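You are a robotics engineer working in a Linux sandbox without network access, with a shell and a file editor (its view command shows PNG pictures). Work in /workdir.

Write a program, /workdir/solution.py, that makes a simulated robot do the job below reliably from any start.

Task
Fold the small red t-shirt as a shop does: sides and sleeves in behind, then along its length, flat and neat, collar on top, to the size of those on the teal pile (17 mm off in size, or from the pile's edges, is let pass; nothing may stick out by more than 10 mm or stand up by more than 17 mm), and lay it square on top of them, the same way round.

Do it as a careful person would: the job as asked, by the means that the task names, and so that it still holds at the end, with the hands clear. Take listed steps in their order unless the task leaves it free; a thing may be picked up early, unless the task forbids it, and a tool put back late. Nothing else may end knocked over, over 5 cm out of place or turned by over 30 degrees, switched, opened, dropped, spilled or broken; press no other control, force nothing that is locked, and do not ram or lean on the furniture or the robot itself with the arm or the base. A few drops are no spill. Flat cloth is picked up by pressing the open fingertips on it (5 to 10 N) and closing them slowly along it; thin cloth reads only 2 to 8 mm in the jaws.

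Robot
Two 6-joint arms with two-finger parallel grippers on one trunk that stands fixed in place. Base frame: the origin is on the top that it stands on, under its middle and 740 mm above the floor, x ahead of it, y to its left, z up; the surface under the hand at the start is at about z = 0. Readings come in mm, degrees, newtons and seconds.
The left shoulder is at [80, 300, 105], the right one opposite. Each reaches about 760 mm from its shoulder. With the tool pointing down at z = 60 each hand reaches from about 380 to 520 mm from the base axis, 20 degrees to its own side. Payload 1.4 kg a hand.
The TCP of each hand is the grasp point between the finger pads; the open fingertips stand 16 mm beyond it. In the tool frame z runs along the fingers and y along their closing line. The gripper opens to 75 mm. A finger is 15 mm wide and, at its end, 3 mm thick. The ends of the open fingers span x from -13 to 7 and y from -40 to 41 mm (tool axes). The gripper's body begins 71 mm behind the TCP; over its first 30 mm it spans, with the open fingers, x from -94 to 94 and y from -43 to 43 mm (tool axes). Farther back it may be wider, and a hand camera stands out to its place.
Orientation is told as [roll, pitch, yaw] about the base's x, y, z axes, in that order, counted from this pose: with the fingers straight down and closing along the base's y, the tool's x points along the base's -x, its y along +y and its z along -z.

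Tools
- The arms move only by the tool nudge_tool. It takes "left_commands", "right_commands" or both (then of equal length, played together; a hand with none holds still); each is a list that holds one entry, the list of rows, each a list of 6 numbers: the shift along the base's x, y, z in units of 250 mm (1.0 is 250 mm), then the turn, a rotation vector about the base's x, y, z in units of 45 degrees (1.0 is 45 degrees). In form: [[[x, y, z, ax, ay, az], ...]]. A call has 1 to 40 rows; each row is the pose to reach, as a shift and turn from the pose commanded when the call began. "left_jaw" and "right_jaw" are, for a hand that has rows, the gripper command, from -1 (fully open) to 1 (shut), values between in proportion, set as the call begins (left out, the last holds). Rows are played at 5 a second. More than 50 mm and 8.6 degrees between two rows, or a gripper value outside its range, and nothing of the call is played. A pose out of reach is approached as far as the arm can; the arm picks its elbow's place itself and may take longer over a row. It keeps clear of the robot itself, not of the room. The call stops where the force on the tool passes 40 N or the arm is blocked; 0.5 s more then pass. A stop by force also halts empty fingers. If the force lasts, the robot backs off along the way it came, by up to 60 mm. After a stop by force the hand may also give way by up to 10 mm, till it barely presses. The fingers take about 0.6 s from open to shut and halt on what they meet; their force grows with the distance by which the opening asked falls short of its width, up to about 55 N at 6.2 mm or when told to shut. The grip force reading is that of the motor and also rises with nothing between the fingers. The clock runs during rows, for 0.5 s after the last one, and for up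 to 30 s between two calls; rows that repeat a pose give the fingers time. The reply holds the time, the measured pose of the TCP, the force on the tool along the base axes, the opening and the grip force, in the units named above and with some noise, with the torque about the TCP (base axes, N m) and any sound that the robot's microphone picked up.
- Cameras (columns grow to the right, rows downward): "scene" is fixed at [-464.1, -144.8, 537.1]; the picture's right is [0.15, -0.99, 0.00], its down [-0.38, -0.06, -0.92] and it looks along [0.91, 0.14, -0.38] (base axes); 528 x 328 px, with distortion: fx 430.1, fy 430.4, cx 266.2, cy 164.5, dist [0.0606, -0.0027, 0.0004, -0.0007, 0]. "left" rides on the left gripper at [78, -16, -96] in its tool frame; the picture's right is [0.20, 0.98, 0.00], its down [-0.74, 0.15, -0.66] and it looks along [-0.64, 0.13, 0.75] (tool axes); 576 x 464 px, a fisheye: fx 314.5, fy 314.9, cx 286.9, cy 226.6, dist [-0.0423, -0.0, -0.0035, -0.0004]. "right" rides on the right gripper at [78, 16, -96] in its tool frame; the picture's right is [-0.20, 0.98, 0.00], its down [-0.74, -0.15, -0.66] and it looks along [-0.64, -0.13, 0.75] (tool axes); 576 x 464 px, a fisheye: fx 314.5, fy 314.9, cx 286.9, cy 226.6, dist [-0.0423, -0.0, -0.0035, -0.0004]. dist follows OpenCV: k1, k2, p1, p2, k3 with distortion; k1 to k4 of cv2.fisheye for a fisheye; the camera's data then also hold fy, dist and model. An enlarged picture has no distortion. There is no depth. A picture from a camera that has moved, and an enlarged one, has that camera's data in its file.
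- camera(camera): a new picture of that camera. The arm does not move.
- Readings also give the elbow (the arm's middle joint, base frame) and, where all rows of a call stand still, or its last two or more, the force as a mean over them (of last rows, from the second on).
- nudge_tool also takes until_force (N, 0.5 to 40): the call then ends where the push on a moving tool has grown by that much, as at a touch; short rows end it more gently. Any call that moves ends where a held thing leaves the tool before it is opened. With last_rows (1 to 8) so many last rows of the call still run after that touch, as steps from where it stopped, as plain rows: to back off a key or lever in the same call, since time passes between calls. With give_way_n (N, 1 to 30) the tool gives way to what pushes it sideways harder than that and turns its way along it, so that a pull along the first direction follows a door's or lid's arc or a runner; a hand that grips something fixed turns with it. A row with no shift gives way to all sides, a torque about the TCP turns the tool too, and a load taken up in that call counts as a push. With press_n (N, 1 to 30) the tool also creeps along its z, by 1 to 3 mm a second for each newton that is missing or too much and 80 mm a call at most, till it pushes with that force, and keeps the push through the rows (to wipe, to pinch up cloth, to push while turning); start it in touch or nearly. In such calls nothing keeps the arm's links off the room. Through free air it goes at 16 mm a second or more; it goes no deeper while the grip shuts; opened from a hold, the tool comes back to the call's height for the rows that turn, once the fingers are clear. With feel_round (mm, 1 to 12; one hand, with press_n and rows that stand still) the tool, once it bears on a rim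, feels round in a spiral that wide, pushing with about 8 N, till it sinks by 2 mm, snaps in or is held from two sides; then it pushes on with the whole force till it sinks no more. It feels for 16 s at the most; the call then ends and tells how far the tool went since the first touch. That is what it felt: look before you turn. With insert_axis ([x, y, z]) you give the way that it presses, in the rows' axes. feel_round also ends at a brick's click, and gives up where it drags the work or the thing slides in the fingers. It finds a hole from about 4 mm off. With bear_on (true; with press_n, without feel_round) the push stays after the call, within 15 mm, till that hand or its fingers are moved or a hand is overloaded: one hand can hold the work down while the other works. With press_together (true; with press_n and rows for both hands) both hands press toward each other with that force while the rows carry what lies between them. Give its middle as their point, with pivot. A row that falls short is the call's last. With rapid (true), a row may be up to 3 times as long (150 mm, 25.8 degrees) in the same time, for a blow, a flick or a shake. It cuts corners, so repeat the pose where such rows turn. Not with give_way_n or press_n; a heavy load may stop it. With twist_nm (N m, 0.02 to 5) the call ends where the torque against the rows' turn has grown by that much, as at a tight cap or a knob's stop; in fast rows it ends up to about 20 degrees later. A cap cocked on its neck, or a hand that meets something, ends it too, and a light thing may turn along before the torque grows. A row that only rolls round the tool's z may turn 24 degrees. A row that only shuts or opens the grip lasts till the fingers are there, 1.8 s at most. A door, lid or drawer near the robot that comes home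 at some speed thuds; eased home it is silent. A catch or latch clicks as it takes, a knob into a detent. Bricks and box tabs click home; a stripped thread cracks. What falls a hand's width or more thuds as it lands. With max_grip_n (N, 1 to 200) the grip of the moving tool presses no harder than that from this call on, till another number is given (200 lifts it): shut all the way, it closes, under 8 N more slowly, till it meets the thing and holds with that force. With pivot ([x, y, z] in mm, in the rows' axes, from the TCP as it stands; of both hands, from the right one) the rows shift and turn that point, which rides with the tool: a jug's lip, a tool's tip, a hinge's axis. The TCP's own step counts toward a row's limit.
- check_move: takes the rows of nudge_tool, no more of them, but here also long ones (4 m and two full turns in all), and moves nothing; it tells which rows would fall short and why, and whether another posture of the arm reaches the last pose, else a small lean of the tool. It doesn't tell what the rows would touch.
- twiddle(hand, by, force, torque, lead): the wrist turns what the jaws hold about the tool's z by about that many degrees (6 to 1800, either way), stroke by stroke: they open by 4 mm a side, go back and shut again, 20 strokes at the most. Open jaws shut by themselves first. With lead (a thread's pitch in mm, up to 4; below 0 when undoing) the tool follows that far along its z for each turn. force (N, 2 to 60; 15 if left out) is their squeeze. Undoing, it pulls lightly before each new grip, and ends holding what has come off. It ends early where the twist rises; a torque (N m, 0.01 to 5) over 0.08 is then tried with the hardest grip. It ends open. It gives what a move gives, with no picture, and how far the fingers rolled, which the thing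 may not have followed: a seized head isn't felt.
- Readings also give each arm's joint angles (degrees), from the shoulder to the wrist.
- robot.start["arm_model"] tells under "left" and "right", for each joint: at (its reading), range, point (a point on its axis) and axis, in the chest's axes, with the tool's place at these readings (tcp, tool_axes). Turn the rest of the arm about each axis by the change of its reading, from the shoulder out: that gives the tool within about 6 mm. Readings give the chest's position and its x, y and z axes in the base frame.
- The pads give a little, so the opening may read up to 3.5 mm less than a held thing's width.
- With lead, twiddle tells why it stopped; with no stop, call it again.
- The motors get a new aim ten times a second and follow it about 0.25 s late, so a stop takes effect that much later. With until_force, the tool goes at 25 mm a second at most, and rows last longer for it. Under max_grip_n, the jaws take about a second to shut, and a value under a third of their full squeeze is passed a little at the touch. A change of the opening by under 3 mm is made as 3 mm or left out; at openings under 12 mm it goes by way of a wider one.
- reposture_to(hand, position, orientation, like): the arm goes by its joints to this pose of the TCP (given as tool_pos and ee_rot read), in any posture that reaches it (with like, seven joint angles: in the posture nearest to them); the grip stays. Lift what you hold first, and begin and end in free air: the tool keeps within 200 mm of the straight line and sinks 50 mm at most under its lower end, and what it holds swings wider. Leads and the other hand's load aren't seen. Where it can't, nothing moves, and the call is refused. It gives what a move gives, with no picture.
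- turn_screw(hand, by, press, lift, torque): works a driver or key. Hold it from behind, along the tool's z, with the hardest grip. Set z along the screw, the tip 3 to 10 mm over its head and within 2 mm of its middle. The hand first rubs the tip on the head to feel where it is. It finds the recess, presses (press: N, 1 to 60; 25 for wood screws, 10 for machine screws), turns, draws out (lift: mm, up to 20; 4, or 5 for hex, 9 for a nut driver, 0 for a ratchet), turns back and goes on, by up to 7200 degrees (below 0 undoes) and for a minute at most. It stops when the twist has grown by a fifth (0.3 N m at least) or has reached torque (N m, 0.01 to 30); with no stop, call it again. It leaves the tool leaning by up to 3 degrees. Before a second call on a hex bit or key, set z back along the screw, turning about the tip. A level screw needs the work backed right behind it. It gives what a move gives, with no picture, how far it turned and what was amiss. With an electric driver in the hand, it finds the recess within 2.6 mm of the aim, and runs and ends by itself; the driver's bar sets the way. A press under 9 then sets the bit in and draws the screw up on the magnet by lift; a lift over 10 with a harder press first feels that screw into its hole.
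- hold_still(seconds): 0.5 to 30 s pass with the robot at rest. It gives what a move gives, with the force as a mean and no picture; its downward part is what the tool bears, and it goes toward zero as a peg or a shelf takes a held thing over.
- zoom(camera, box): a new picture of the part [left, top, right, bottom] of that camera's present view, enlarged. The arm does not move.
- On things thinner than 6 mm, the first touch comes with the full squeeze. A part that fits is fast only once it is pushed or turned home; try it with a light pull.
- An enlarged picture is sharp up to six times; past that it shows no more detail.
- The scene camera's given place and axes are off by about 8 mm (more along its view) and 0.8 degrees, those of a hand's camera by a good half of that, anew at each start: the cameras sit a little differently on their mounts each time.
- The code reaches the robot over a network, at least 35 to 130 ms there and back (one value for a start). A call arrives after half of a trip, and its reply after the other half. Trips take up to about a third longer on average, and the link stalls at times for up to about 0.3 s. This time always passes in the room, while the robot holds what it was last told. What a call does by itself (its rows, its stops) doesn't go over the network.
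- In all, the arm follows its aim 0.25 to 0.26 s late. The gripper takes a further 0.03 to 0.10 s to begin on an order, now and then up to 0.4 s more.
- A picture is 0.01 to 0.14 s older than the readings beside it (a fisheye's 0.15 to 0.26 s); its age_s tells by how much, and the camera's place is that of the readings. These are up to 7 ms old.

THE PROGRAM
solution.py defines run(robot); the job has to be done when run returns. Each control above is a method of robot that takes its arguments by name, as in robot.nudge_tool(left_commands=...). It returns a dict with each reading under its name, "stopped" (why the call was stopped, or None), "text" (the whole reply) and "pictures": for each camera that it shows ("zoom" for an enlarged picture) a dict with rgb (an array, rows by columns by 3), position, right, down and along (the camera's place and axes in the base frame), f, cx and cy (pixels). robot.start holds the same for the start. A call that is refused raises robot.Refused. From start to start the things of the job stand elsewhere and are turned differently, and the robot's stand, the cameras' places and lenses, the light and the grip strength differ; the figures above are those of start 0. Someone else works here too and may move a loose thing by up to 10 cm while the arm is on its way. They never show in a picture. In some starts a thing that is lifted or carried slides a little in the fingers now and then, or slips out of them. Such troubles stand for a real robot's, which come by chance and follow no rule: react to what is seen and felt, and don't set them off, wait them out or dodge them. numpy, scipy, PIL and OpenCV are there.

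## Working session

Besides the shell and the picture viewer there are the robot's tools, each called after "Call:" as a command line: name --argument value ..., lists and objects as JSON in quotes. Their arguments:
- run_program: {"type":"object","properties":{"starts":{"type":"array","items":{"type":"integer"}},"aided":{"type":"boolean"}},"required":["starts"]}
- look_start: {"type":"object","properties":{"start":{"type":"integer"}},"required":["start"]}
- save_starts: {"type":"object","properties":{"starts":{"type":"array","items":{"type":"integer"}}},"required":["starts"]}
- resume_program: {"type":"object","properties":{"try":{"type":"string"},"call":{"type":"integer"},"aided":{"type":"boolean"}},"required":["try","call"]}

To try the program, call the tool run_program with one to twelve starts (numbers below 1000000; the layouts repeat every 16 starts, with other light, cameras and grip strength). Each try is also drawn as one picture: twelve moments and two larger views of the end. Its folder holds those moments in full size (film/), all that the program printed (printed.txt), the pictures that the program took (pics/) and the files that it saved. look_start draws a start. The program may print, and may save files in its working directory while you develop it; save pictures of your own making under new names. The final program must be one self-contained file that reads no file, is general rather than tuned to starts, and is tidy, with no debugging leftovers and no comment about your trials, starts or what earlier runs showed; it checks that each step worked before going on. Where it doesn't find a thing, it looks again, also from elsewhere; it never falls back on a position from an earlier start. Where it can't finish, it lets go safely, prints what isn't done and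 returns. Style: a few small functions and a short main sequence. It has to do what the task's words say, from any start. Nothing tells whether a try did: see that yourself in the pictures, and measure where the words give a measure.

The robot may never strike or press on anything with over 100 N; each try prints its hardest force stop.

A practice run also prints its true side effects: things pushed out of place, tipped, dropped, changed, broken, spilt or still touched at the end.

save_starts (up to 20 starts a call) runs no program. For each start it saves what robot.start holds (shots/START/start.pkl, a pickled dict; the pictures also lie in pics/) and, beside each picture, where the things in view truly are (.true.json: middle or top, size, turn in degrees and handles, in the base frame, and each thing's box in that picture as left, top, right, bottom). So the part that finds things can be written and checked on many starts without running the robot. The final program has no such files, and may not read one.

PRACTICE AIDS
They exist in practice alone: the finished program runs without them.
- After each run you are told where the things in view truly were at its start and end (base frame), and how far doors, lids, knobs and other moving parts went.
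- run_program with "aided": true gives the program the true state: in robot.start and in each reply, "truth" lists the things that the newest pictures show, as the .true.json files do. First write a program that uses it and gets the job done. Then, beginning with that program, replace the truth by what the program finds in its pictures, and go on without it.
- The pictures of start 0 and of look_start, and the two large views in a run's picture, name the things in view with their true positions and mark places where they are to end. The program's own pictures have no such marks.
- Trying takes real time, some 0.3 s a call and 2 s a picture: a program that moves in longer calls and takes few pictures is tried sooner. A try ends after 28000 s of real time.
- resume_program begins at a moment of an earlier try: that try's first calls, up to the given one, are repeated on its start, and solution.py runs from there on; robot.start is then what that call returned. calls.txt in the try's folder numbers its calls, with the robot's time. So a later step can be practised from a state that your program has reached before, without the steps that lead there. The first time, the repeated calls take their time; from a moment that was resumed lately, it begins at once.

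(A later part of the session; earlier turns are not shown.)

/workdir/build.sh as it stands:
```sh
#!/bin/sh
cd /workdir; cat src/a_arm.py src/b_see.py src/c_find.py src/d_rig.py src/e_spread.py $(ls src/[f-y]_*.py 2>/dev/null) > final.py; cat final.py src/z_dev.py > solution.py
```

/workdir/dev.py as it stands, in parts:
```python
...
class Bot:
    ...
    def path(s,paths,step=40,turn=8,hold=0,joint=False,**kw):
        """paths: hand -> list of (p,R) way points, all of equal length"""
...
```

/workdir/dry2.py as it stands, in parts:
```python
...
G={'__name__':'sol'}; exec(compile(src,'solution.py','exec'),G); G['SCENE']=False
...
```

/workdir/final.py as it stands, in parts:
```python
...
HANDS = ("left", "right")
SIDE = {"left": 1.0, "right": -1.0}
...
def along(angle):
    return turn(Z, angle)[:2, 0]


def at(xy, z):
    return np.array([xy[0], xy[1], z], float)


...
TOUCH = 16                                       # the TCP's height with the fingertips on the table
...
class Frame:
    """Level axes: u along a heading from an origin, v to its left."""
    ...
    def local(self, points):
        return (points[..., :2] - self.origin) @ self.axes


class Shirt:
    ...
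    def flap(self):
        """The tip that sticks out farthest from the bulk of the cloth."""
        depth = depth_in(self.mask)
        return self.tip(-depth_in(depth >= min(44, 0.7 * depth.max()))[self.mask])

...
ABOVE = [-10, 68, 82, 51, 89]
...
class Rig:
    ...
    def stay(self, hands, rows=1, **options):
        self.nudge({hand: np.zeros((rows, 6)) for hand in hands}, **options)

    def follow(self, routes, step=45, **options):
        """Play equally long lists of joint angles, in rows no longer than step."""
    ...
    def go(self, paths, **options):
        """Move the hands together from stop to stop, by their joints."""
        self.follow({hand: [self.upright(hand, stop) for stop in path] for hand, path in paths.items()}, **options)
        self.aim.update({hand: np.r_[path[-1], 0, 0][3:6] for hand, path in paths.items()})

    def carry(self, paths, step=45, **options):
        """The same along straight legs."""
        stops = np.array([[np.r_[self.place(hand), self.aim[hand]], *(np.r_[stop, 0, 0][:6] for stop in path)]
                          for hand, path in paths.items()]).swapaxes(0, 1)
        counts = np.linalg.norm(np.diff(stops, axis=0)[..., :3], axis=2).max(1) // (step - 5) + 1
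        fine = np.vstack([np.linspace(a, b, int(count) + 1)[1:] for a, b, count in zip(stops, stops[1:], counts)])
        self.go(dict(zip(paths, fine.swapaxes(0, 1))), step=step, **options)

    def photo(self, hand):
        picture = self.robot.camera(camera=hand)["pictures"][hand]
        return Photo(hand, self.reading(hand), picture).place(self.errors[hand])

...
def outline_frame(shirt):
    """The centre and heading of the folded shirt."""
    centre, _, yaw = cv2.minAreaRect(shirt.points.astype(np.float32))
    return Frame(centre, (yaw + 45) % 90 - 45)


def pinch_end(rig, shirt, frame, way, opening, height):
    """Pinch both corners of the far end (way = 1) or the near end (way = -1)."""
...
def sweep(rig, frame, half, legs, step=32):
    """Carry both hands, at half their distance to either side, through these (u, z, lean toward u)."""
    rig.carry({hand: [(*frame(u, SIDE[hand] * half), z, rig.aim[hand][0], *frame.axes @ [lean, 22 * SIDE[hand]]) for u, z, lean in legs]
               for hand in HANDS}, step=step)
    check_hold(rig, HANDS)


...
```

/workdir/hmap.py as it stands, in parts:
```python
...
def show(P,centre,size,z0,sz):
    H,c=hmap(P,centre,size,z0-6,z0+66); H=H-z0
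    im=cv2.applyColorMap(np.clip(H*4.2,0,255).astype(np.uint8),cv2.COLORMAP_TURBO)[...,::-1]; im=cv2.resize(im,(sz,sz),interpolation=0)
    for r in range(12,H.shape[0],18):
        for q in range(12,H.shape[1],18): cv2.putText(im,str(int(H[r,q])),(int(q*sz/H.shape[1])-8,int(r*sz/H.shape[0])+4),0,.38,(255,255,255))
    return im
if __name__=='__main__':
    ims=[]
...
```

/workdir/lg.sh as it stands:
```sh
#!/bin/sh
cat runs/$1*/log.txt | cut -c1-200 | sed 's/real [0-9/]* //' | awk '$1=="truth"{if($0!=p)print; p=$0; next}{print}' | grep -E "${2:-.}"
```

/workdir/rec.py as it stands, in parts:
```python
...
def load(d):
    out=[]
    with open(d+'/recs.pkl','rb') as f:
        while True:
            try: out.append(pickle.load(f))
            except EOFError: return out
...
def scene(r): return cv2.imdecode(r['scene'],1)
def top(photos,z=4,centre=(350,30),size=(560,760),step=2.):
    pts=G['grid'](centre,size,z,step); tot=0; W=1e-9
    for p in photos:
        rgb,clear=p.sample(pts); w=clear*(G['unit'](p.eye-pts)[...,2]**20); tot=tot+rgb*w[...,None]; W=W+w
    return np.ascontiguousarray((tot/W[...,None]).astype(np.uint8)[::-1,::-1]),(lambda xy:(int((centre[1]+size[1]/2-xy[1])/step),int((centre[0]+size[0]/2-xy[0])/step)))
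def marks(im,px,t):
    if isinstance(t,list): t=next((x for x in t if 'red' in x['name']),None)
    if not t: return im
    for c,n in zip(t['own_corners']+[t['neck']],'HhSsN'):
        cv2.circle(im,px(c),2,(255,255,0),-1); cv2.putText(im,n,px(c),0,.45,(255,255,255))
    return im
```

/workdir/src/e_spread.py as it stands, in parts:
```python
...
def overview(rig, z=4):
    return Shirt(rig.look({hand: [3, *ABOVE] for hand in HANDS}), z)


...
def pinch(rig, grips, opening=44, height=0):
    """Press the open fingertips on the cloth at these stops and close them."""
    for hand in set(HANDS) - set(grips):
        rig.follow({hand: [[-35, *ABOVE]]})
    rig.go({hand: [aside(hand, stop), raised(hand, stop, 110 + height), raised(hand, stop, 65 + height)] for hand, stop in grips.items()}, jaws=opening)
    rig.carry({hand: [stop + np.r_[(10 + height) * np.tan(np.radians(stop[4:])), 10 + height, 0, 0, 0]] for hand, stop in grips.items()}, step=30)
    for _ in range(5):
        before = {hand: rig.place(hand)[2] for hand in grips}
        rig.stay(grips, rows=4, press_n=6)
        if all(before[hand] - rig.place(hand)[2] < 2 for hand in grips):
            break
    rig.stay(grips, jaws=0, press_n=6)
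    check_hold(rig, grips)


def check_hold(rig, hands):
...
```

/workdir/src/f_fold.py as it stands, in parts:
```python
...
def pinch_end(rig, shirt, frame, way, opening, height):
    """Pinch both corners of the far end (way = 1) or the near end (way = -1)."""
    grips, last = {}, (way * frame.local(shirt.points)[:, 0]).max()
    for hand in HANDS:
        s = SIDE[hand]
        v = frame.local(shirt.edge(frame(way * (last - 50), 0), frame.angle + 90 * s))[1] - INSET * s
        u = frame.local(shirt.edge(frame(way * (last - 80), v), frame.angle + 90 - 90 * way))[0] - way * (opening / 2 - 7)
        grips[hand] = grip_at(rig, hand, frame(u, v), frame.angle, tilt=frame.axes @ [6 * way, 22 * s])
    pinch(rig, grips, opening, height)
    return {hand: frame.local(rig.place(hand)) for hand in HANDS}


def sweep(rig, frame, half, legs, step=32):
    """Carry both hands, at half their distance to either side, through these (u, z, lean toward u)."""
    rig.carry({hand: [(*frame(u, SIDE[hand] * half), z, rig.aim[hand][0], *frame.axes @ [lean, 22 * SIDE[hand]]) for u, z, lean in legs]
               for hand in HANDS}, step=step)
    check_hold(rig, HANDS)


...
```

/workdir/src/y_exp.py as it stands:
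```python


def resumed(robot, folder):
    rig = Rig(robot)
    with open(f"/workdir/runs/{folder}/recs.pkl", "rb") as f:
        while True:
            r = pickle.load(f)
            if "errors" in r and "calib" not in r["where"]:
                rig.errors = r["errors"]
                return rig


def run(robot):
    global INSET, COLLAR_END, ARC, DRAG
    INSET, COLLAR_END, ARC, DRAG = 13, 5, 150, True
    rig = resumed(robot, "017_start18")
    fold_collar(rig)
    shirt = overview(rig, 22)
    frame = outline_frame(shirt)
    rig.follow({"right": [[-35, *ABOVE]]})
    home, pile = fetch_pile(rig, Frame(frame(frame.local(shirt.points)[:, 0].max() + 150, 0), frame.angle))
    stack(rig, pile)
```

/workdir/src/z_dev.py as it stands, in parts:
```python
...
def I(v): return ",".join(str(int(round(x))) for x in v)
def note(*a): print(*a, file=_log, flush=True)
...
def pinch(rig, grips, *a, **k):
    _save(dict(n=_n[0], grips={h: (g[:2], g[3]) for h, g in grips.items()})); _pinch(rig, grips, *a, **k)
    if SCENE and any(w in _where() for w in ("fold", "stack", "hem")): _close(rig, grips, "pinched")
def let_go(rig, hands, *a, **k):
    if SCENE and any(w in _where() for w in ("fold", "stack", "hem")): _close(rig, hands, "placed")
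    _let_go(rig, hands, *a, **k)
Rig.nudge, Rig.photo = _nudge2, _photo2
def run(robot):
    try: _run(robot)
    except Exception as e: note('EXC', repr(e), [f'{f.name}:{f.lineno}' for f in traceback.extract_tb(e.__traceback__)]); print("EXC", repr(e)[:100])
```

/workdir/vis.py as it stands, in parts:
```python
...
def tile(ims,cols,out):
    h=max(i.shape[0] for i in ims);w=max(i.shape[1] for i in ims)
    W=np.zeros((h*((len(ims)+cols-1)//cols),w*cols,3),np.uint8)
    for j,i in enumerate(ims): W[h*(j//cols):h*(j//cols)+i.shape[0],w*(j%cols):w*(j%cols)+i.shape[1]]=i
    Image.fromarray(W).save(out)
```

```bash
cd /workdir; ./lg.sh 021 | grep -v "look_for_pile\|overview" | tail -60
```

```text
   truth 114,-46,4 138,48,8 445,32,15 433,8,18 neck 520,-15,2 open 0.57 top 43.0
#4 t=282 fold_collar/pinch_end/pinch/pinch n=25 | l 505,94,71 -3,-23,-91 F-4,2,0 w43.8 g0 | r 502,-80,74 2,-26,92 F-1,-1,0 w43.8 g0 
#5 t=283 fold_collar/pinch_end/pinch/pinch n=2 | l 506,95,34 -6,-22,-90 F4,-1,0 w43.8 g0 | r 502,-85,33 8,-23,90 F-4,-1,0 w43.8 g0 
#6 t=285 fold_collar/pinch_end/pinch/pinch n=4 | l 506,93,21 -6,-22,-90 F6,-3,0 w43.8 g0 | r 502,-82,19 8,-23,90 F0,0,1 w43.8 g0 
#7 t=286 fold_collar/pinch_end/pinch/pinch n=4 | l 505,91,17 -6,-22,-90 F7,-1,4 w43.8 g0 | r 501,-80,15 8,-23,90 F5,1,5 w43.8 g0 
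#8 t=288 fold_collar/pinch_end/pinch/pinch n=4 | l 504,91,16 -6,-22,-90 F5,0,6 w43.8 g0 | r 501,-79,15 8,-23,90 F-1,-3,4 w43.8 g0 
#9 t=293 fold_collar/pinch_end/pinch/pinch n=1 | l 501,85,17 -6,-22,-90 F2,1,9 w6.3 g11 | r 498,-74,16 8,-24,89 F0,-2,8 w3.8 g60 
   truth 118,-47,4 143,50,9 458,26,12 440,11,16 neck 513,-15,4 open 0.55 top 42.0
   STRIP -220,220,-103,103 316,9 0 start 184 half 82
#12 t=298 fold_collar/sweep n=26 | l 134,86,103 25,-19,-96 F1,2,-2 w5.9 g6 | r 122,-68,93 -24,-17,97 F1,1,2 w3.5 g60 
   TEXT ['left hand out of reach, approached as far as the arm can: row 22 (row 22: the arm would meet the other arm; short by 13.0 mm and 2.0 degrees)', 'the right forearm leant on something, up to 6
   truth 118,-47,5 143,50,7 127,63,19 169,-4,5 neck 144,-12,87 open 0.27 top 101.0
EXC Failed('the left arm stopped short of [100.  96.  41.]') ['run:909', 'run:856', 'fold_collar:779', 'sweep:764', 'carry:496', 'go:487', 'follow:483']
```

```bash
cd /workdir; grep TEXT runs/021*/log.txt; python3 - <<'E'
from PIL import Image
im=Image.open('runs/021_start18/film.png'); im.crop((0,400,1280,1000)).save('v/a.png')
E
```

```text
   TEXT ['left hand out of reach, approached as far as the arm can: row 22 (row 22: the arm would meet the other arm; short by 13.0 mm and 2.0 degrees)', 'the right forearm leant on something, up to 6 N']
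```

View /workdir/v/a.png

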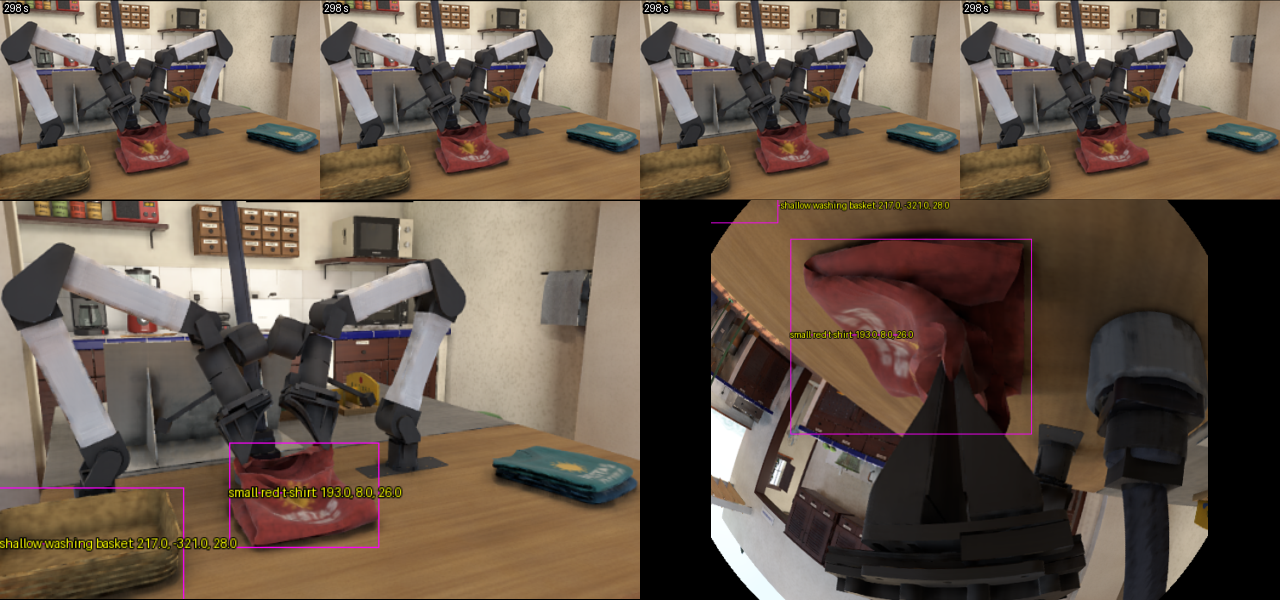

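```bash
cd /workdir; python3 - <<'E'
s=open('src/f_fold.py').read()
s=s.replace("[6 * way, 22 * s]","[6 * way, 25 * s]").replace("[lean, 22 * SIDE[hand]]","[lean, 33 * SIDE[hand]]")
open('src/f_fold.py','w').write(s)
s=open('src/e_spread.py').read()
s=s.replace("""    rig.stay(grips, jaws=0, press_n=6)
""","""    rig.stay(grips, jaws=0, press_n=6)
    if any(rig.state[hand + "_grip_force"] < 25 for hand in grips):
        rig.stay(grips, jaws=0)
""")
open('src/e_spread.py','w').write(s)
E
./build.sh; python3 dry2.py 8 2 | cut -c1-170 | sed 's/real [0-9/]* //; s/F0,0,0//g' | grep -A1 '!!'
```

```text
(no output)
```

Call:
resume_program --try "017_start18" --call 154 --aided true

```text
start 18: the program ran to its end; ended at 303 s after 18 calls; force stops 0; side effects: fiesta tee is still touched; picture: runs/022_start18/film.png
truly, at the start (base frame, mm): small red t-shirt middle [303.0, -112.0, 43.0], its own corners (two of the hem, then the upper outer ends) [[319.0, -81.0, 8.0], [315.0, -140.0, 7.0], [339.0, -201.0, 7.0], [256.0, -67.0, 7.0]], the middle of its top edge [301.0, -146.0, 59.0], 16% lying open; shallow washing basket middle [307.0, -122.0, 28.0], turned 96.0 degrees; folded teal t-shirt middle [254.0, 532.0, 31.0], turned 107.0 degrees; folded teal t-shirt middle [252.0, 536.0, 10.0], turned 104.0 degrees
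truly, at the end (base frame, mm): small red t-shirt middle [185.0, 9.0, 15.0], its own corners (two of the hem, then the upper outer ends) [[117.0, -44.0, 4.0], [142.0, 52.0, 6.0], [130.0, 72.0, 4.0], [181.0, -26.0, 5.0]], the middle of its top edge [64.0, -5.0, 12.0], 31% lying open; shallow washing basket middle [217.0, -321.0, 28.0], turned 88.0 degrees
EXC Failed('the left arm stopped short of [216. 155. 164.]')
```

```bash
cd /workdir; ./lg.sh 022 | grep -v "look_for_pile\|overview" | tail -60
```

```text
   truth 114,-46,4 138,48,8 445,32,15 433,8,18 neck 520,-15,2 open 0.57 top 43.0
#4 t=282 fold_collar/pinch_end/pinch/pinch n=25 | l 504,93,71 -3,-26,-91 F-9,4,-2 w43.8 g0 | r 498,-82,70 6,-27,90 F-8,-3,-3 w43.8 g0 
#5 t=283 fold_collar/pinch_end/pinch/pinch n=2 | l 507,97,37 -6,-25,-90 F3,-1,1 w43.8 g0 | r 507,-86,38 7,-27,90 F-3,-1,1 w43.8 g0 
#6 t=285 fold_collar/pinch_end/pinch/pinch n=4 | l 506,94,24 -6,-25,-90 F0,0,-1 w43.8 g0 | r 506,-84,25 7,-27,90 F7,2,2 w43.8 g0 
#7 t=286 fold_collar/pinch_end/pinch/pinch n=4 | l 505,91,17 -6,-25,-90 F3,0,3 w43.8 g0 | r 504,-79,16 7,-26,90 F-7,-2,0 w43.8 g0 
#8 t=287 fold_collar/pinch_end/pinch/pinch n=4 | l 505,89,16 -6,-25,-89 F4,1,6 w43.8 g0 | r 504,-78,15 7,-26,89 F6,0,6 w43.8 g0 
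#9 t=293 fold_collar/pinch_end/pinch/pinch n=1 | l 501,83,16 -6,-26,-89 F2,1,8 w4.2 g60 | r 503,-71,15 7,-27,90 F1,-2,8 w4.9 g13 
#10 t=294 fold_collar/pinch_end/pinch/pinch n=1 | l 501,83,17 -6,-26,-89 F2,2,8 w4.2 g60 | r 503,-71,15 7,-27,90 F2,-1,7 w4.9 g13 
   truth 116,-46,4 142,51,8 454,25,13 438,11,17 neck 510,-12,6 open 0.55 top 42.0
   STRIP -219,219,-103,103 317,9 0 start 185 half 80
#13 t=300 fold_collar/sweep n=28 | l 106,85,40 25,-13,-98 F1,-1,2 w4.2 g60 | r 103,-66,44 -31,-27,100 F1,0,1 w4.5 g10 
   TEXT ["right hand out of reach, approached as far as the arm can: row 27 (row 27: the arm would meet the robot's body; short by 3.0 mm and 0.0 degrees)"]
#14 t=301 fold_collar/sweep n=1 | l 106,86,41 27,-14,-98 F2,-1,1 w4.2 g60 | r 103,-66,44 -31,-27,100 F0,0,1 w4.5 g11 
   TEXT ["right hand out of reach, approached as far as the arm can: row 1 (row 1: the arm would meet the robot's body; short by 5.0 mm and 2.0 degrees)", 'the left forearm leant on something, up to 7
   truth 116,-45,3 141,52,6 130,72,3 181,-26,5 neck 117,-4,39 open 0.28 top 48.0
#17 t=302 fold_collar/let_go/let_go n=1 | l 106,86,41 28,-14,-98 F3,0,0 w28.3 g0 | r 104,-68,42 -31,-27,100 F1,1,-1 w28.3 g0 
   TEXT ['the left forearm leant on something, up to 6 N']
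#18 t=303 fold_collar/let_go/let_go n=13 | l 106,86,41 28,-14,-98 F2,0,1 w28.3 g0 | r 69,-70,58 -34,-27,101 F2,-1,-2 w28.3 g0 
   TEXT ["left hand out of reach, approached as far as the arm can: row 1 (row 1: the arm would meet the robot's body; short by 38.0 mm and 6.0 degrees)", 'the left forearm leant on something, up to 5
EXC Failed('the left arm stopped short of [216. 155. 164.]') ['run:911', 'run:858', 'fold_collar:783', 'let_go:908', 'let_go:608', 'carry:496', 'go:487', 'follow:483']
```

```bash
cd /workdir; grep TEXT runs/022*/log.txt | tail -2; python3 - <<'E'
from PIL import Image
im=Image.open('runs/022_start18/film.png'); im.crop((0,600,1280,1000)).save('v/a.png')
E
```

```text
   TEXT ['the left forearm leant on something, up to 6 N']
   TEXT ["left hand out of reach, approached as far as the arm can: row 1 (row 1: the arm would meet the robot's body; short by 38.0 mm and 6.0 degrees)", 'the left forearm leant on something, up to 5 N']
```

View /workdir/v/a.png

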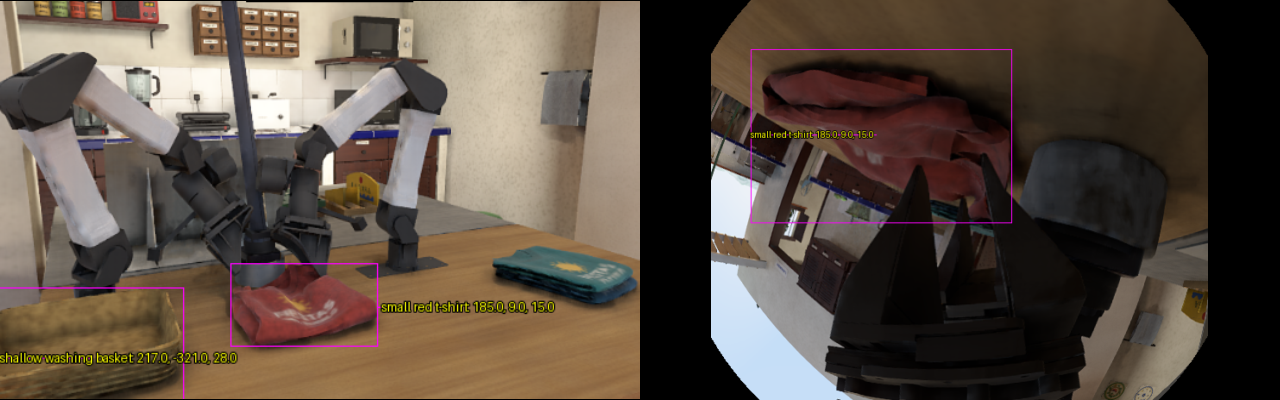

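```bash
cd /workdir
python3 - <<'E'
s=open('src/e_spread.py').read()
s=s.replace("""    if any(rig.state[hand + "_grip_force"] < 25 for hand in grips):
        rig.stay(grips, jaws=0)
""","")
open('src/e_spread.py','w').write(s)
s=open('src/y_exp.py').read()
s=s[:s.index('def run(')]+'''def measure(rig, z):
    shirt = overview(rig, z)
    frame = outline_frame(shirt)
    u, v = frame.local(shirt.points).T
    note("   SIZE", I([np.ptp(u), np.ptp(v)]), I(frame.origin), round(frame.angle), "widths", [int(np.ptp(v[abs(u - a) < 3])) for a in np.linspace(u.min() + 25, u.max() - 35, 6)])
    return shirt, frame, u.min(), u.max()


def grab(rig, shirt, frame, way, opening, height):
    spots = pinch_end(rig, shirt, frame, way, opening, height)
    return np.mean([p[0] for p in spots.values()]), (spots["left"][1] - spots["right"][1]) / 2 + 4


def hem_fold(rig, arc):
    shirt, frame, lo, hi = measure(rig, 8)
    start, half = grab(rig, shirt, frame, -1, 44, 6)
    end = hi - 42
    legs = [(start + (end - start) * k, TOUCH + 24 * k + arc * np.sin(np.pi * k) ** 0.6, 30 * k) for k in np.linspace(0, 0.999, 11)[1:]]
    sweep(rig, frame, half, legs)
    let_go(rig, HANDS, 28, {hand: at(35 * along(frame.angle), 18) for hand in HANDS})


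def flip_by_fold(rig):
    shirt, frame, lo, hi = measure(rig, 22)
    start, half = grab(rig, shirt, frame, -1, 50, 14)
    sweep(rig, frame, half, [(start + 20, 100, 0), (start + 90, 210, 0), (start + 130, 280, 0)])
    table = Frame((320, 0), 0)
    sweep(rig, table, half, [(-100, 280, 0), (-125, 245, 0), (-115, 205, 0), (-20, 130, 10), (70, 60, 25), (105, 42, 30)], 25)
    let_go(rig, HANDS, 28, {hand: at(35 * along(0), 18) for hand in HANDS})
    measure(rig, 22)


def flip_by_collar(rig, way=1):
    shirt, frame, lo, hi = measure(rig, 18)
    start, half = grab(rig, shirt, frame, way, 56, 12)
    sweep(rig, frame, half, [(start - 20 * way, 100, 0), (start - 90 * way, 210, 0), (start - 130 * way, 270, 0)])
    table = Frame((320, 0), 0)
    sweep(rig, table, half, [(110, 260, 0), (125, 230, 0), (115, 195, 0), (20, 125, -10), (-70, 55, -25), (-100, 40, -30)], 25)
    let_go(rig, HANDS, 28, {hand: at(-35 * along(0), 18) for hand in HANDS})
    measure(rig, 22)


def z_fold(rig):
    shirt, frame, lo, hi = measure(rig, 8)
    start, half = grab(rig, shirt, frame, 1, 44, 6)
    sweep(rig, frame, half, [(start - 30, 120, 0), (start - 150, 300, 0), (start - 230, 450, 0)])
    table = Frame((320, 0), 0)
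    sweep(rig, table, half, [(-75, 450, 0), (-85, 400, 0), (20, 305, 0), (125, 215, 0), (115, 195, 0), (20, 140, -10), (-70, 60, -25), (-100, 40, -30)], 25)
    let_go(rig, HANDS, 28, {hand: at(-35 * along(0), 18) for hand in HANDS})
    measure(rig, 22)


def run(robot):
    global INSET
    INSET = 13
    rig = resumed(robot, "017_start18")
    hem_fold(rig, 45)
    flip_by_fold(rig)
'''
open('src/y_exp.py','w').write(s)
E
cat > sh.py <<'E'
"""sh.py RUN [size]: top views + height maps of each overview, scene pics and close-ups"""
from hmap import *
import re
def views(d,sz,pat='.',z0=0,w=340):
    R=load(d); ims=[]
    for i,r in enumerate(R):
        if not re.search(pat,r.get('where','')) or 'where' not in r: continue
        if 'pic' in r and r['hand']=='left' and i+1<len(R) and 'pic' in R[i+1] and R[i+1]['hand']=='right' and 'calib' not in r['where']:
            P=[photo(r),photo(R[i+1])]; S=G['Shirt'](P,20)
            if not len(S.points): continue
            c=(S.points.min(0)+S.points.max(0))/2; W=max(w,np.ptp(S.points,axis=0).max()+40)
            t=next((x for x in (r['truth'] or []) if 'red' in x['name']),None); z=t['centre'][2] if t else 20
            im,px=top(P,z+4,c,(W,W),W/sz); marks(im,px,t); cv2.putText(im,f"{d.split('/')[1]}:{r['n']} top {t and t['top_z']}",(2,12),0,.45,(0,0,0)); ims.append(im)
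            if 'h' in O and W==w: ims.append(show(P,c,(W,W),42*(z>42),sz))
        elif 'scene' in r and 's' in O: im=scene(r); ims.append(cv2.resize(im[:,100:428],(sz,sz)))
        elif 'close' in r and 'c' in O: ims.append(cv2.resize(cv2.imdecode(r['close'],1)[30:430,88:488],(sz,sz)))
    return ims
O=os.environ.get('O','h')
if __name__=='__main__':
    sz=int(sys.argv[1]); ims=[]
    for a in sys.argv[2:]:
        for d in sorted(glob.glob(f'runs/{a}*')): ims+=views(d,sz,os.environ.get('P','.'))[int(os.environ.get('K',0)):]
    vis.tile(ims,min(len(ims),1800//sz),'v/a.png')
E
sed -i 's/for w in ("fold", "stack", "hem")/for w in ("fold", "stack", "hem", "flip")/' src/z_dev.py; ./build.sh; python3 dry2.py 8 2 | cut -c1-170 | sed 's/real [0-9/]* //; s/F0,0,0//g' | grep -A1 '!!\|EXC'
```

```text
(no output)
```

Call:
resume_program --try "017_start18" --call 154 --aided true

```text
start 18: the program ran to its end; ended at 340 s after 37 calls; force stops 0; side effects: none; picture: runs/023_start18/film.png
truly, at the start (base frame, mm): small red t-shirt middle [303.0, -112.0, 43.0], its own corners (two of the hem, then the upper outer ends) [[319.0, -81.0, 8.0], [315.0, -140.0, 7.0], [339.0, -201.0, 7.0], [256.0, -67.0, 7.0]], the middle of its top edge [301.0, -146.0, 59.0], 16% lying open; shallow washing basket middle [307.0, -122.0, 28.0], turned 96.0 degrees; folded teal t-shirt middle [254.0, 532.0, 31.0], turned 107.0 degrees; folded teal t-shirt middle [252.0, 536.0, 10.0], turned 104.0 degrees
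truly, at the end (base frame, mm): small red t-shirt middle [356.0, -4.0, 19.0], its own corners (two of the hem, then the upper outer ends) [[282.0, -73.0, 7.0], [312.0, 57.0, 2.0], [277.0, -9.0, 12.0], [309.0, -6.0, 30.0]], the middle of its top edge [240.0, -42.0, 2.0], 30% lying open; shallow washing basket middle [217.0, -321.0, 28.0], turned 88.0 degrees
```

```bash
cd /workdir; ./lg.sh 023 'SIZE|TEXT|EXC|n=1 |sweep'; O=hs K=1 python3 sh.py 360 023
```

```text
   SIZE 438,206 317,9 0 widths [196, 202, 202, 194, 198, 194]
#9 t=289 hem_fold/grab/pinch_end/pinch/pinch n=1 | l 134,90,22 6,-20,-90 F0,1,8 w2.8 g60 | r 110,-82,20 -4,-20,92 F-1,-3,3 w2.1 g60 
#12 t=294 hem_fold/sweep n=21 | l 487,105,35 -14,-38,-92 F3,-1,0 w2.8 g60 | r 494,-84,38 8,-44,96 F4,1,2 w2.1 g60 
#15 t=295 hem_fold/let_go/let_go n=1 | l 489,106,34 -14,-38,-93 F1,0,1 w27.6 g0 | r 494,-84,36 8,-44,96 F-1,0,1 w28.3 g0 
   SIZE 226,214 435,9 -3 widths [200, 198, 188, 190, 212, 206]
#25 t=320 flip_by_fold/grab/pinch_end/pinch/pinch n=1 | l 360,94,19 10,-26,-97 F-2,3,8 w7.7 g11 | r 353,-60,17 -9,-26,92 F-1,-2,8 w7.0 g29 
#28 t=323 flip_by_fold/sweep n=12 | l 479,91,258 23,-38,-109 F7,-2,6 w7.7 g10 | r 466,-81,254 -17,-40,100 F-1,0,-2 w6.6 g28 
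#30 t=331 flip_by_fold/sweep n=34 | l 423,83,47 -19,-40,-93 F-5,1,-1 w7.3 g10 | r 427,-82,51 24,-40,85 F5,2,1 w6.6 g27 
#33 t=332 flip_by_fold/let_go/let_go n=1 | l 424,82,47 -18,-40,-93 F1,0,0 w27.6 g0 | r 428,-81,50 23,-40,85 F1,1,0 w27.6 g0 
   SIZE 248,219 346,-6 9 widths [192, 215, 208, 194, 180, 168]
```

View /workdir/v/a.png

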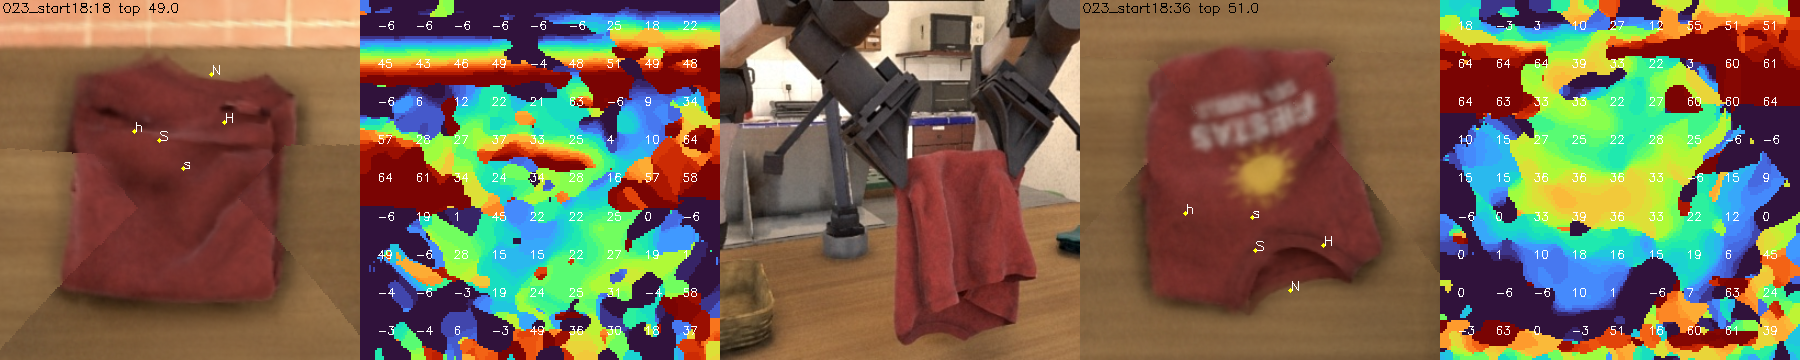

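```bash
cd /workdir
python3 - <<'E'
s=open('src/y_exp.py').read()
s=s.replace("end = hi - 42","end = hi - 24").replace("    flip_by_fold(rig)\n","    flip_by_collar(rig)\n")
open('src/y_exp.py','w').write(s)
E
./build.sh
```

```text
(no output)
```

Call:
resume_program --try "017_start18" --call 154 --aided true

```text
start 18: the program ran to its end; ended at 338 s after 37 calls; force stops 0; side effects: none; picture: runs/024_start18/film.png
truly, at the start (base frame, mm): small red t-shirt middle [303.0, -112.0, 43.0], its own corners (two of the hem, then the upper outer ends) [[319.0, -81.0, 8.0], [315.0, -140.0, 7.0], [339.0, -201.0, 7.0], [256.0, -67.0, 7.0]], the middle of its top edge [301.0, -146.0, 59.0], 16% lying open; shallow washing basket middle [307.0, -122.0, 28.0], turned 96.0 degrees; folded teal t-shirt middle [254.0, 532.0, 31.0], turned 107.0 degrees; folded teal t-shirt middle [252.0, 536.0, 10.0], turned 104.0 degrees
truly, at the end (base frame, mm): small red t-shirt middle [266.0, 3.0, 19.0], its own corners (two of the hem, then the upper outer ends) [[180.0, -34.0, 11.0], [188.0, 29.0, 8.0], [238.0, 19.0, 28.0], [264.0, 5.0, 22.0]], the middle of its top edge [175.0, -12.0, 24.0], 24% lying open; shallow washing basket middle [217.0, -321.0, 28.0], turned 88.0 degrees
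```

```bash
cd /workdir; ./lg.sh 024 'SIZE|TEXT|EXC|n=1 |sweep'; O=hsc K=3 python3 sh.py 360 024
```

```text
   SIZE 438,206 317,9 0 widths [196, 202, 202, 194, 198, 194]
#9 t=289 hem_fold/grab/pinch_end/pinch/pinch n=1 | l 132,92,22 4,-20,-90 F-1,2,8 w2.8 g60 | r 114,-72,20 -6,-25,93 F-1,-2,6 w2.4 g60 
#12 t=294 hem_fold/sweep n=21 | l 505,100,34 -7,-41,-96 F0,0,0 w2.8 g60 | r 507,-83,34 6,-43,99 F1,0,1 w2.4 g60 
#15 t=300 hem_fold/let_go/let_go n=1 | l 509,100,32 -6,-41,-97 F2,0,0 w27.6 g0 | r 508,-85,34 5,-43,99 F0,0,0 w28.3 g0 
   SIZE 222,214 441,11 -3 widths [200, 196, 194, 192, 212, 204]
#25 t=321 flip_by_collar/grab/pinch_end/pinch/pinch n=1 | l 513,90,17 -4,-26,-92 F1,1,8 w5.2 g60 | r 508,-81,13 8,-26,85 F1,-1,7 w5.2 g60 
#28 t=324 flip_by_collar/sweep n=12 | l 388,103,246 11,-37,-100 F1,1,-1 w5.2 g60 | r 371,-73,245 -5,-38,92 F1,0,0 w4.9 g60 
#30 t=330 flip_by_collar/sweep n=22 | l 218,88,43 35,-30,-104 F3,-2,2 w4.9 g60 | r 226,-86,47 -32,-30,99 F2,1,3 w4.9 g60 
#33 t=331 flip_by_collar/let_go/let_go n=1 | l 218,89,43 35,-30,-103 F1,0,0 w28.0 g0 | r 226,-86,48 -32,-30,99 F3,1,3 w27.6 g0 
   SIZE 198,204 257,11 -4 widths [172, 180, 186, 188, 192, 202]
```

View /workdir/v/a.png

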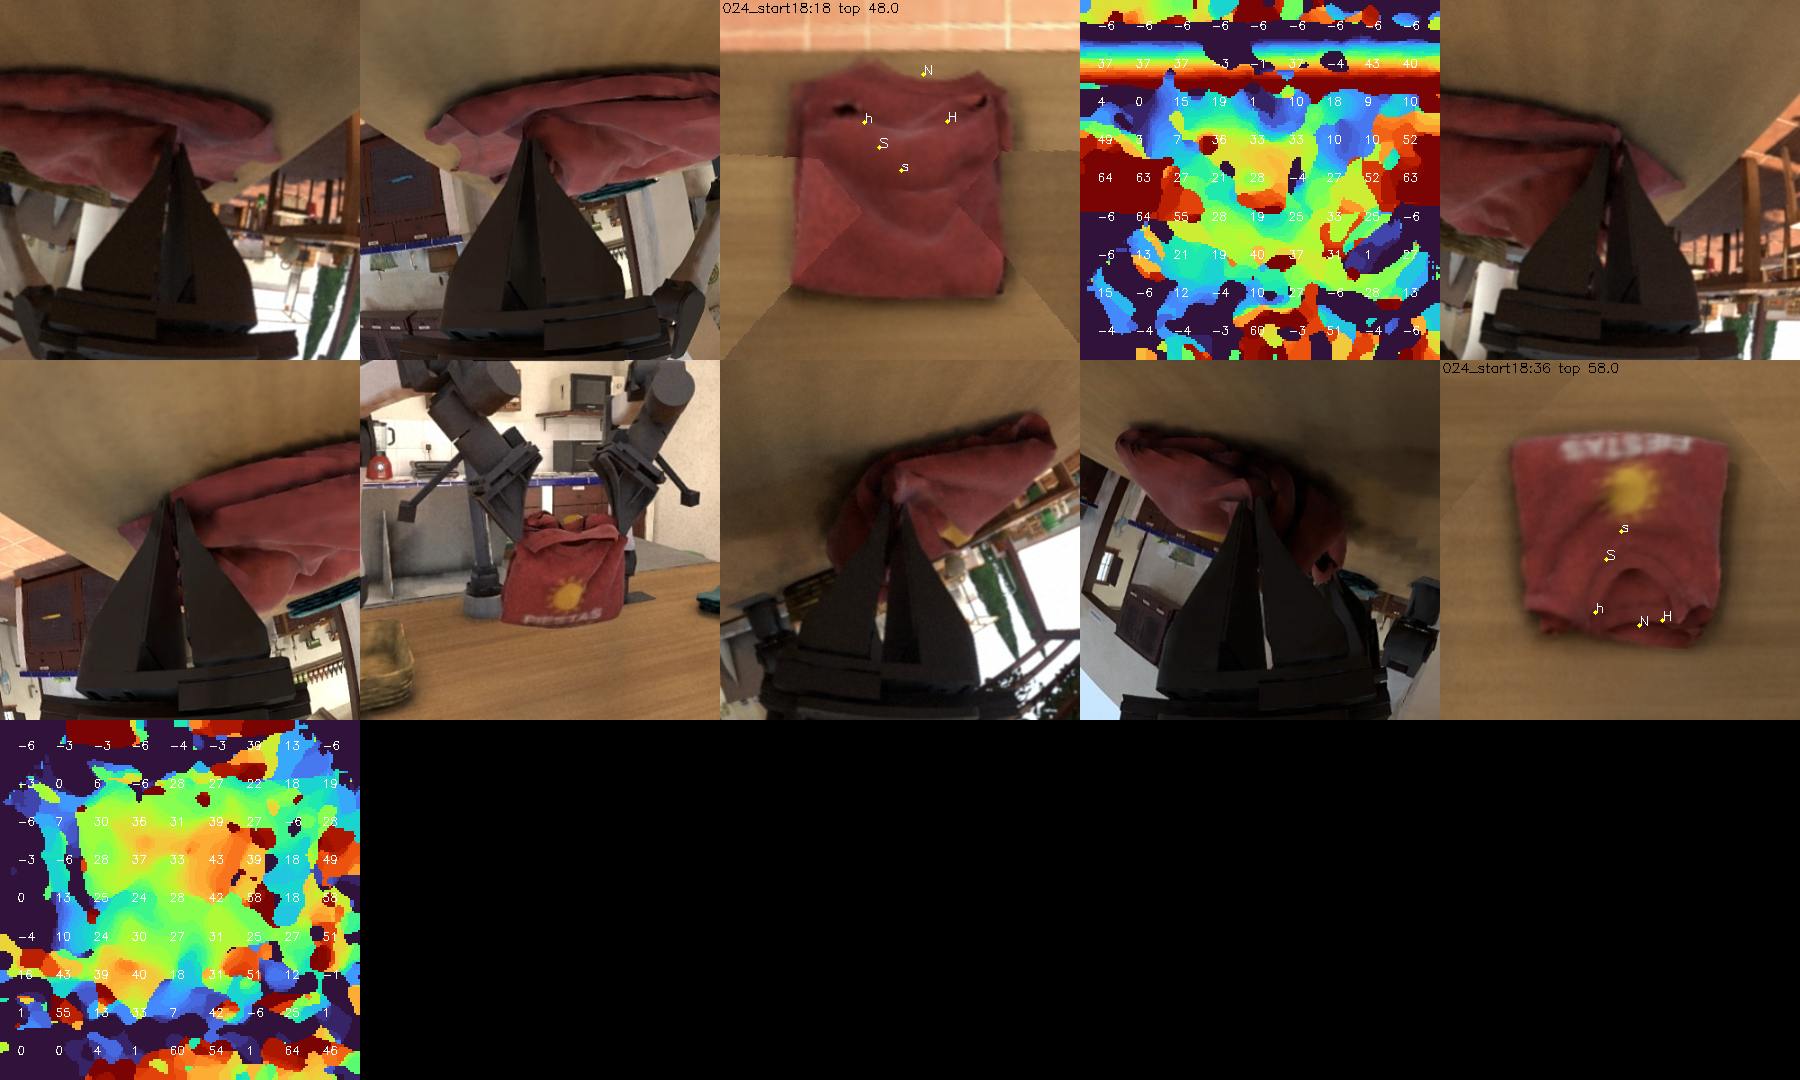

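```bash
cd /workdir
python3 - <<'E'
s=open('src/y_exp.py').read()
s=s[:s.index('def run(')]+'''def pat(rig, spot):
    rig.go({"left": [(*spot, 120, 0), (*spot, 70, 0)]}, jaws=30)
    rig.carry({"left": [(*spot, 32, 0)]})
    rig.stay(["left"], rows=6, press_n=10)
    rig.carry({"left": [(*spot, 120, 0)]})


def run(robot):
    global INSET
    INSET = 13
    rig = resumed(robot, "017_start18")
    z_fold(rig)
'''
open('src/y_exp.py','w').write(s)
E
./build.sh
```

```text
(no output)
```

Call:
resume_program --try "017_start18" --call 154 --aided true

```text
start 18: the program ran to its end; ended at 315 s after 21 calls; force stops 0; side effects: none; picture: runs/025_start18/film.png
truly, at the start (base frame, mm): small red t-shirt middle [303.0, -112.0, 43.0], its own corners (two of the hem, then the upper outer ends) [[319.0, -81.0, 8.0], [315.0, -140.0, 7.0], [339.0, -201.0, 7.0], [256.0, -67.0, 7.0]], the middle of its top edge [301.0, -146.0, 59.0], 16% lying open; shallow washing basket middle [307.0, -122.0, 28.0], turned 96.0 degrees; folded teal t-shirt middle [254.0, 532.0, 31.0], turned 107.0 degrees; folded teal t-shirt middle [252.0, 536.0, 10.0], turned 104.0 degrees
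truly, at the end (base frame, mm): small red t-shirt middle [291.0, -11.0, 17.0], its own corners (two of the hem, then the upper outer ends) [[178.0, -52.0, 2.0], [201.0, 21.0, 2.0], [258.0, 74.0, 11.0], [294.0, -52.0, 14.0]], the middle of its top edge [180.0, -13.0, 17.0], 26% lying open; shallow washing basket middle [217.0, -321.0, 28.0], turned 88.0 degrees
```

```bash
cd /workdir; ./lg.sh 025 'SIZE|TEXT|EXC|n=1 |sweep|truth'; O=hsc K=1 python3 sh.py 360 025
```

```text
   truth 114,-46,4 138,48,8 445,32,15 433,8,18 neck 520,-15,2 open 0.57 top 43.0
   SIZE 440,206 316,9 0 widths [196, 200, 200, 194, 200, 194]
#9 t=293 z_fold/grab/pinch_end/pinch/pinch n=1 | l 500,84,16 -6,-25,-89 F2,0,8 w6.6 g11 | r 501,-70,15 7,-27,90 F2,-2,8 w3.8 g60 
   truth 117,-46,4 142,51,8 457,25,10 439,11,17 neck 510,-12,8 open 0.54 top 41.0
#12 t=298 z_fold/sweep n=21 | l 272,87,425 46,-52,-123 F1,1,3 w5.9 g7 | r 269,-68,422 -38,-51,119 F1,0,2 w3.8 g60 
   truth 235,-24,21 249,34,46 215,94,358 189,-41,314 neck 270,-9,444 open 0.08 top 456.0
#14 t=306 z_fold/sweep n=37 | l 221,80,46 34,-30,-102 F2,-2,1 w5.9 g8 | r 220,-79,49 -33,-29,102 F1,-2,-1 w3.8 g59 
   truth 178,-52,2 200,22,3 257,74,9 293,-52,14 neck 228,-18,51 open 0.24 top 55.0
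#17 t=308 z_fold/let_go/let_go n=1 | l 221,80,47 34,-31,-102 F1,0,0 w28.0 g0 | r 219,-80,48 -33,-29,102 F1,1,1 w27.6 g0 
   truth 178,-52,2 201,21,2 258,74,11 294,-52,14 neck 180,-13,17 open 0.26 top 51.0
   SIZE 213,192 287,-8 -6 widths [187, 184, 190, 186, 181, 182]
```

View /workdir/v/a.png

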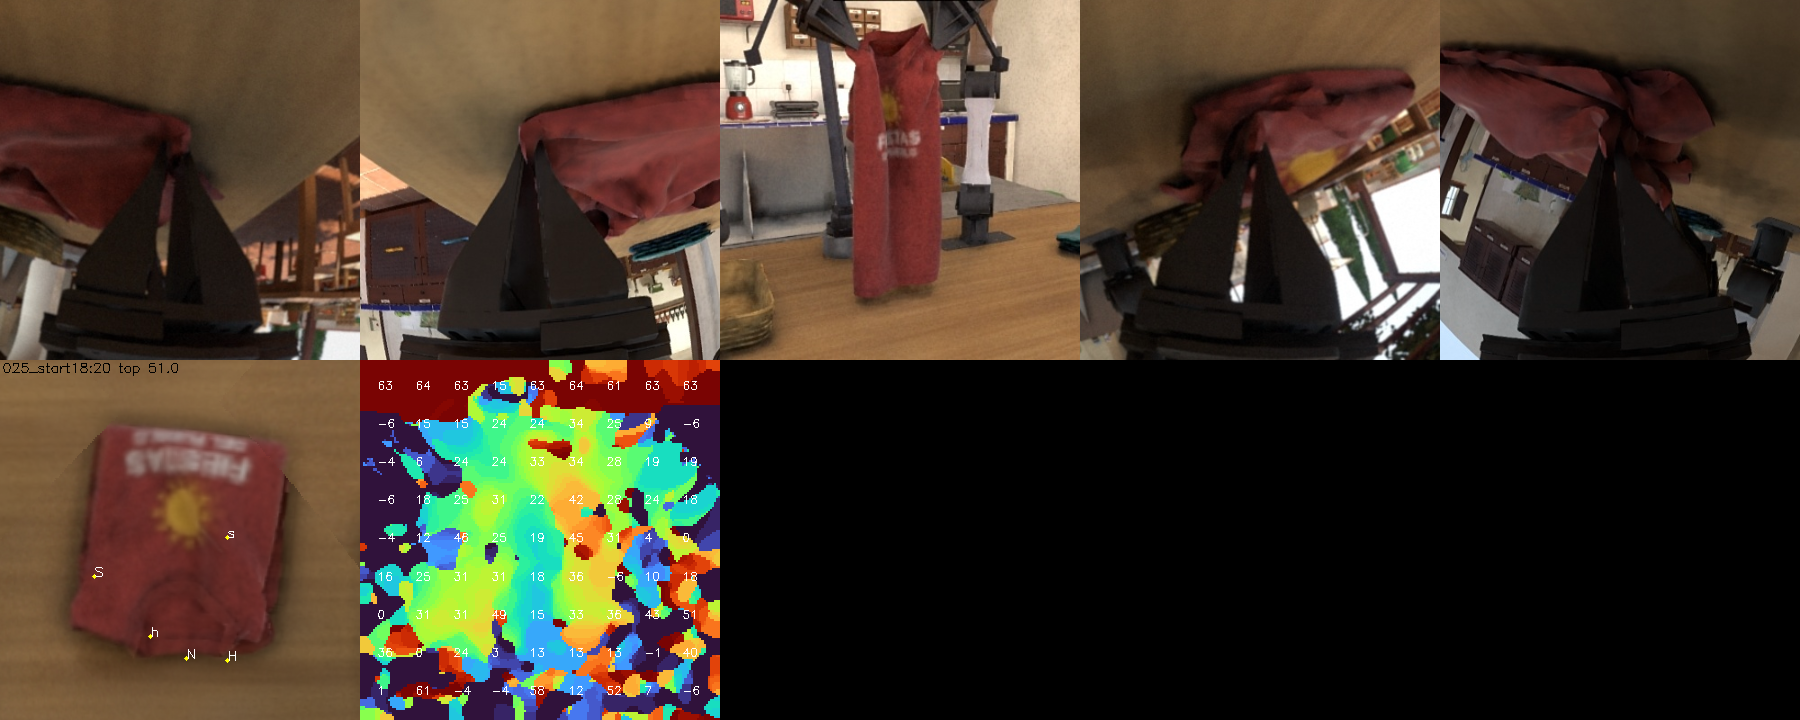

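```bash
cd /workdir
python3 - <<'E'
s=open('src/y_exp.py').read()
s=s[:s.index('def pat(')]+'''def pat(rig, hand, spots):
    rig.follow({HANDS[hand == "left"]: [[-35, *ABOVE]]})
    rig.go({hand: [(*spots[0], 150, 0)]}, jaws=26)
    for spot in spots:
        rig.carry({hand: [(*spot, 85, 0), (*spot, 26, 0)]})
        rig.stay([hand], rows=3, press_n=10)
        rig.carry({hand: [(*spot, 85, 0)]})
    rig.carry({hand: [(*spots[-1], 170, 0)]})


def z_fold(rig):
    shirt, frame, lo, hi = measure(rig, 8)
    start, half = grab(rig, shirt, frame, 1, 40, 6)
    half += 4
    sweep(rig, frame, half, [(start - 30, 120, 0), (start - 150, 300, 0), (start - 220, 460, 0)])
    table = Frame((335, 0), 0)
    sweep(rig, table, half, [(-60, 460, 0), (-65, 410, 0), (30, 325, 0), (140, 240, 0), (130, 215, 0), (30, 150, -10), (-60, 70, -25), (-92, 42, -30)], 25)
    let_go(rig, HANDS, 28, {hand: at(-35 * along(0), 18) for hand in HANDS})
    return measure(rig, 22)


def run(robot):
    global INSET
    INSET = 13
    rig = resumed(robot, "017_start18")
    shirt, frame, lo, hi = z_fold(rig)
    pat(rig, "right", [frame(u, -55) for u in (-60, -20, 20, 60)])
    measure(rig, 22)
'''
open('src/y_exp.py','w').write(s)
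E
./build.sh; python3 - <<'E'
import sys; sys.path.insert(0,'/workdir')
from rec import *
ims=[]
for s in range(16,28):
    R=load(f'/workdir/runs/017_start{s}'); P=[photo(r) for r in R if 'pic' in r and r['where'].endswith('spread/overview')][:2] or [photo(r) for r in R if 'pic' in r][2:4]
    im,px=top(P,z=0,centre=(540,0),size=(200,600),step=2.)
    for x in range(480,640,20): cv2.line(im,px((x,300)),px((x,270 if x%100 else 240)),(255,255,0),1)
    cv2.line(im,px((500,300)),px((500,-300)),(0,0,255),1); cv2.putText(im,str(s),(40,12),0,.45,(0,0,0))
    ims.append(im)
vis.tile(ims,6,'/workdir/v/b.png')
E
```

```text
(no output)
```

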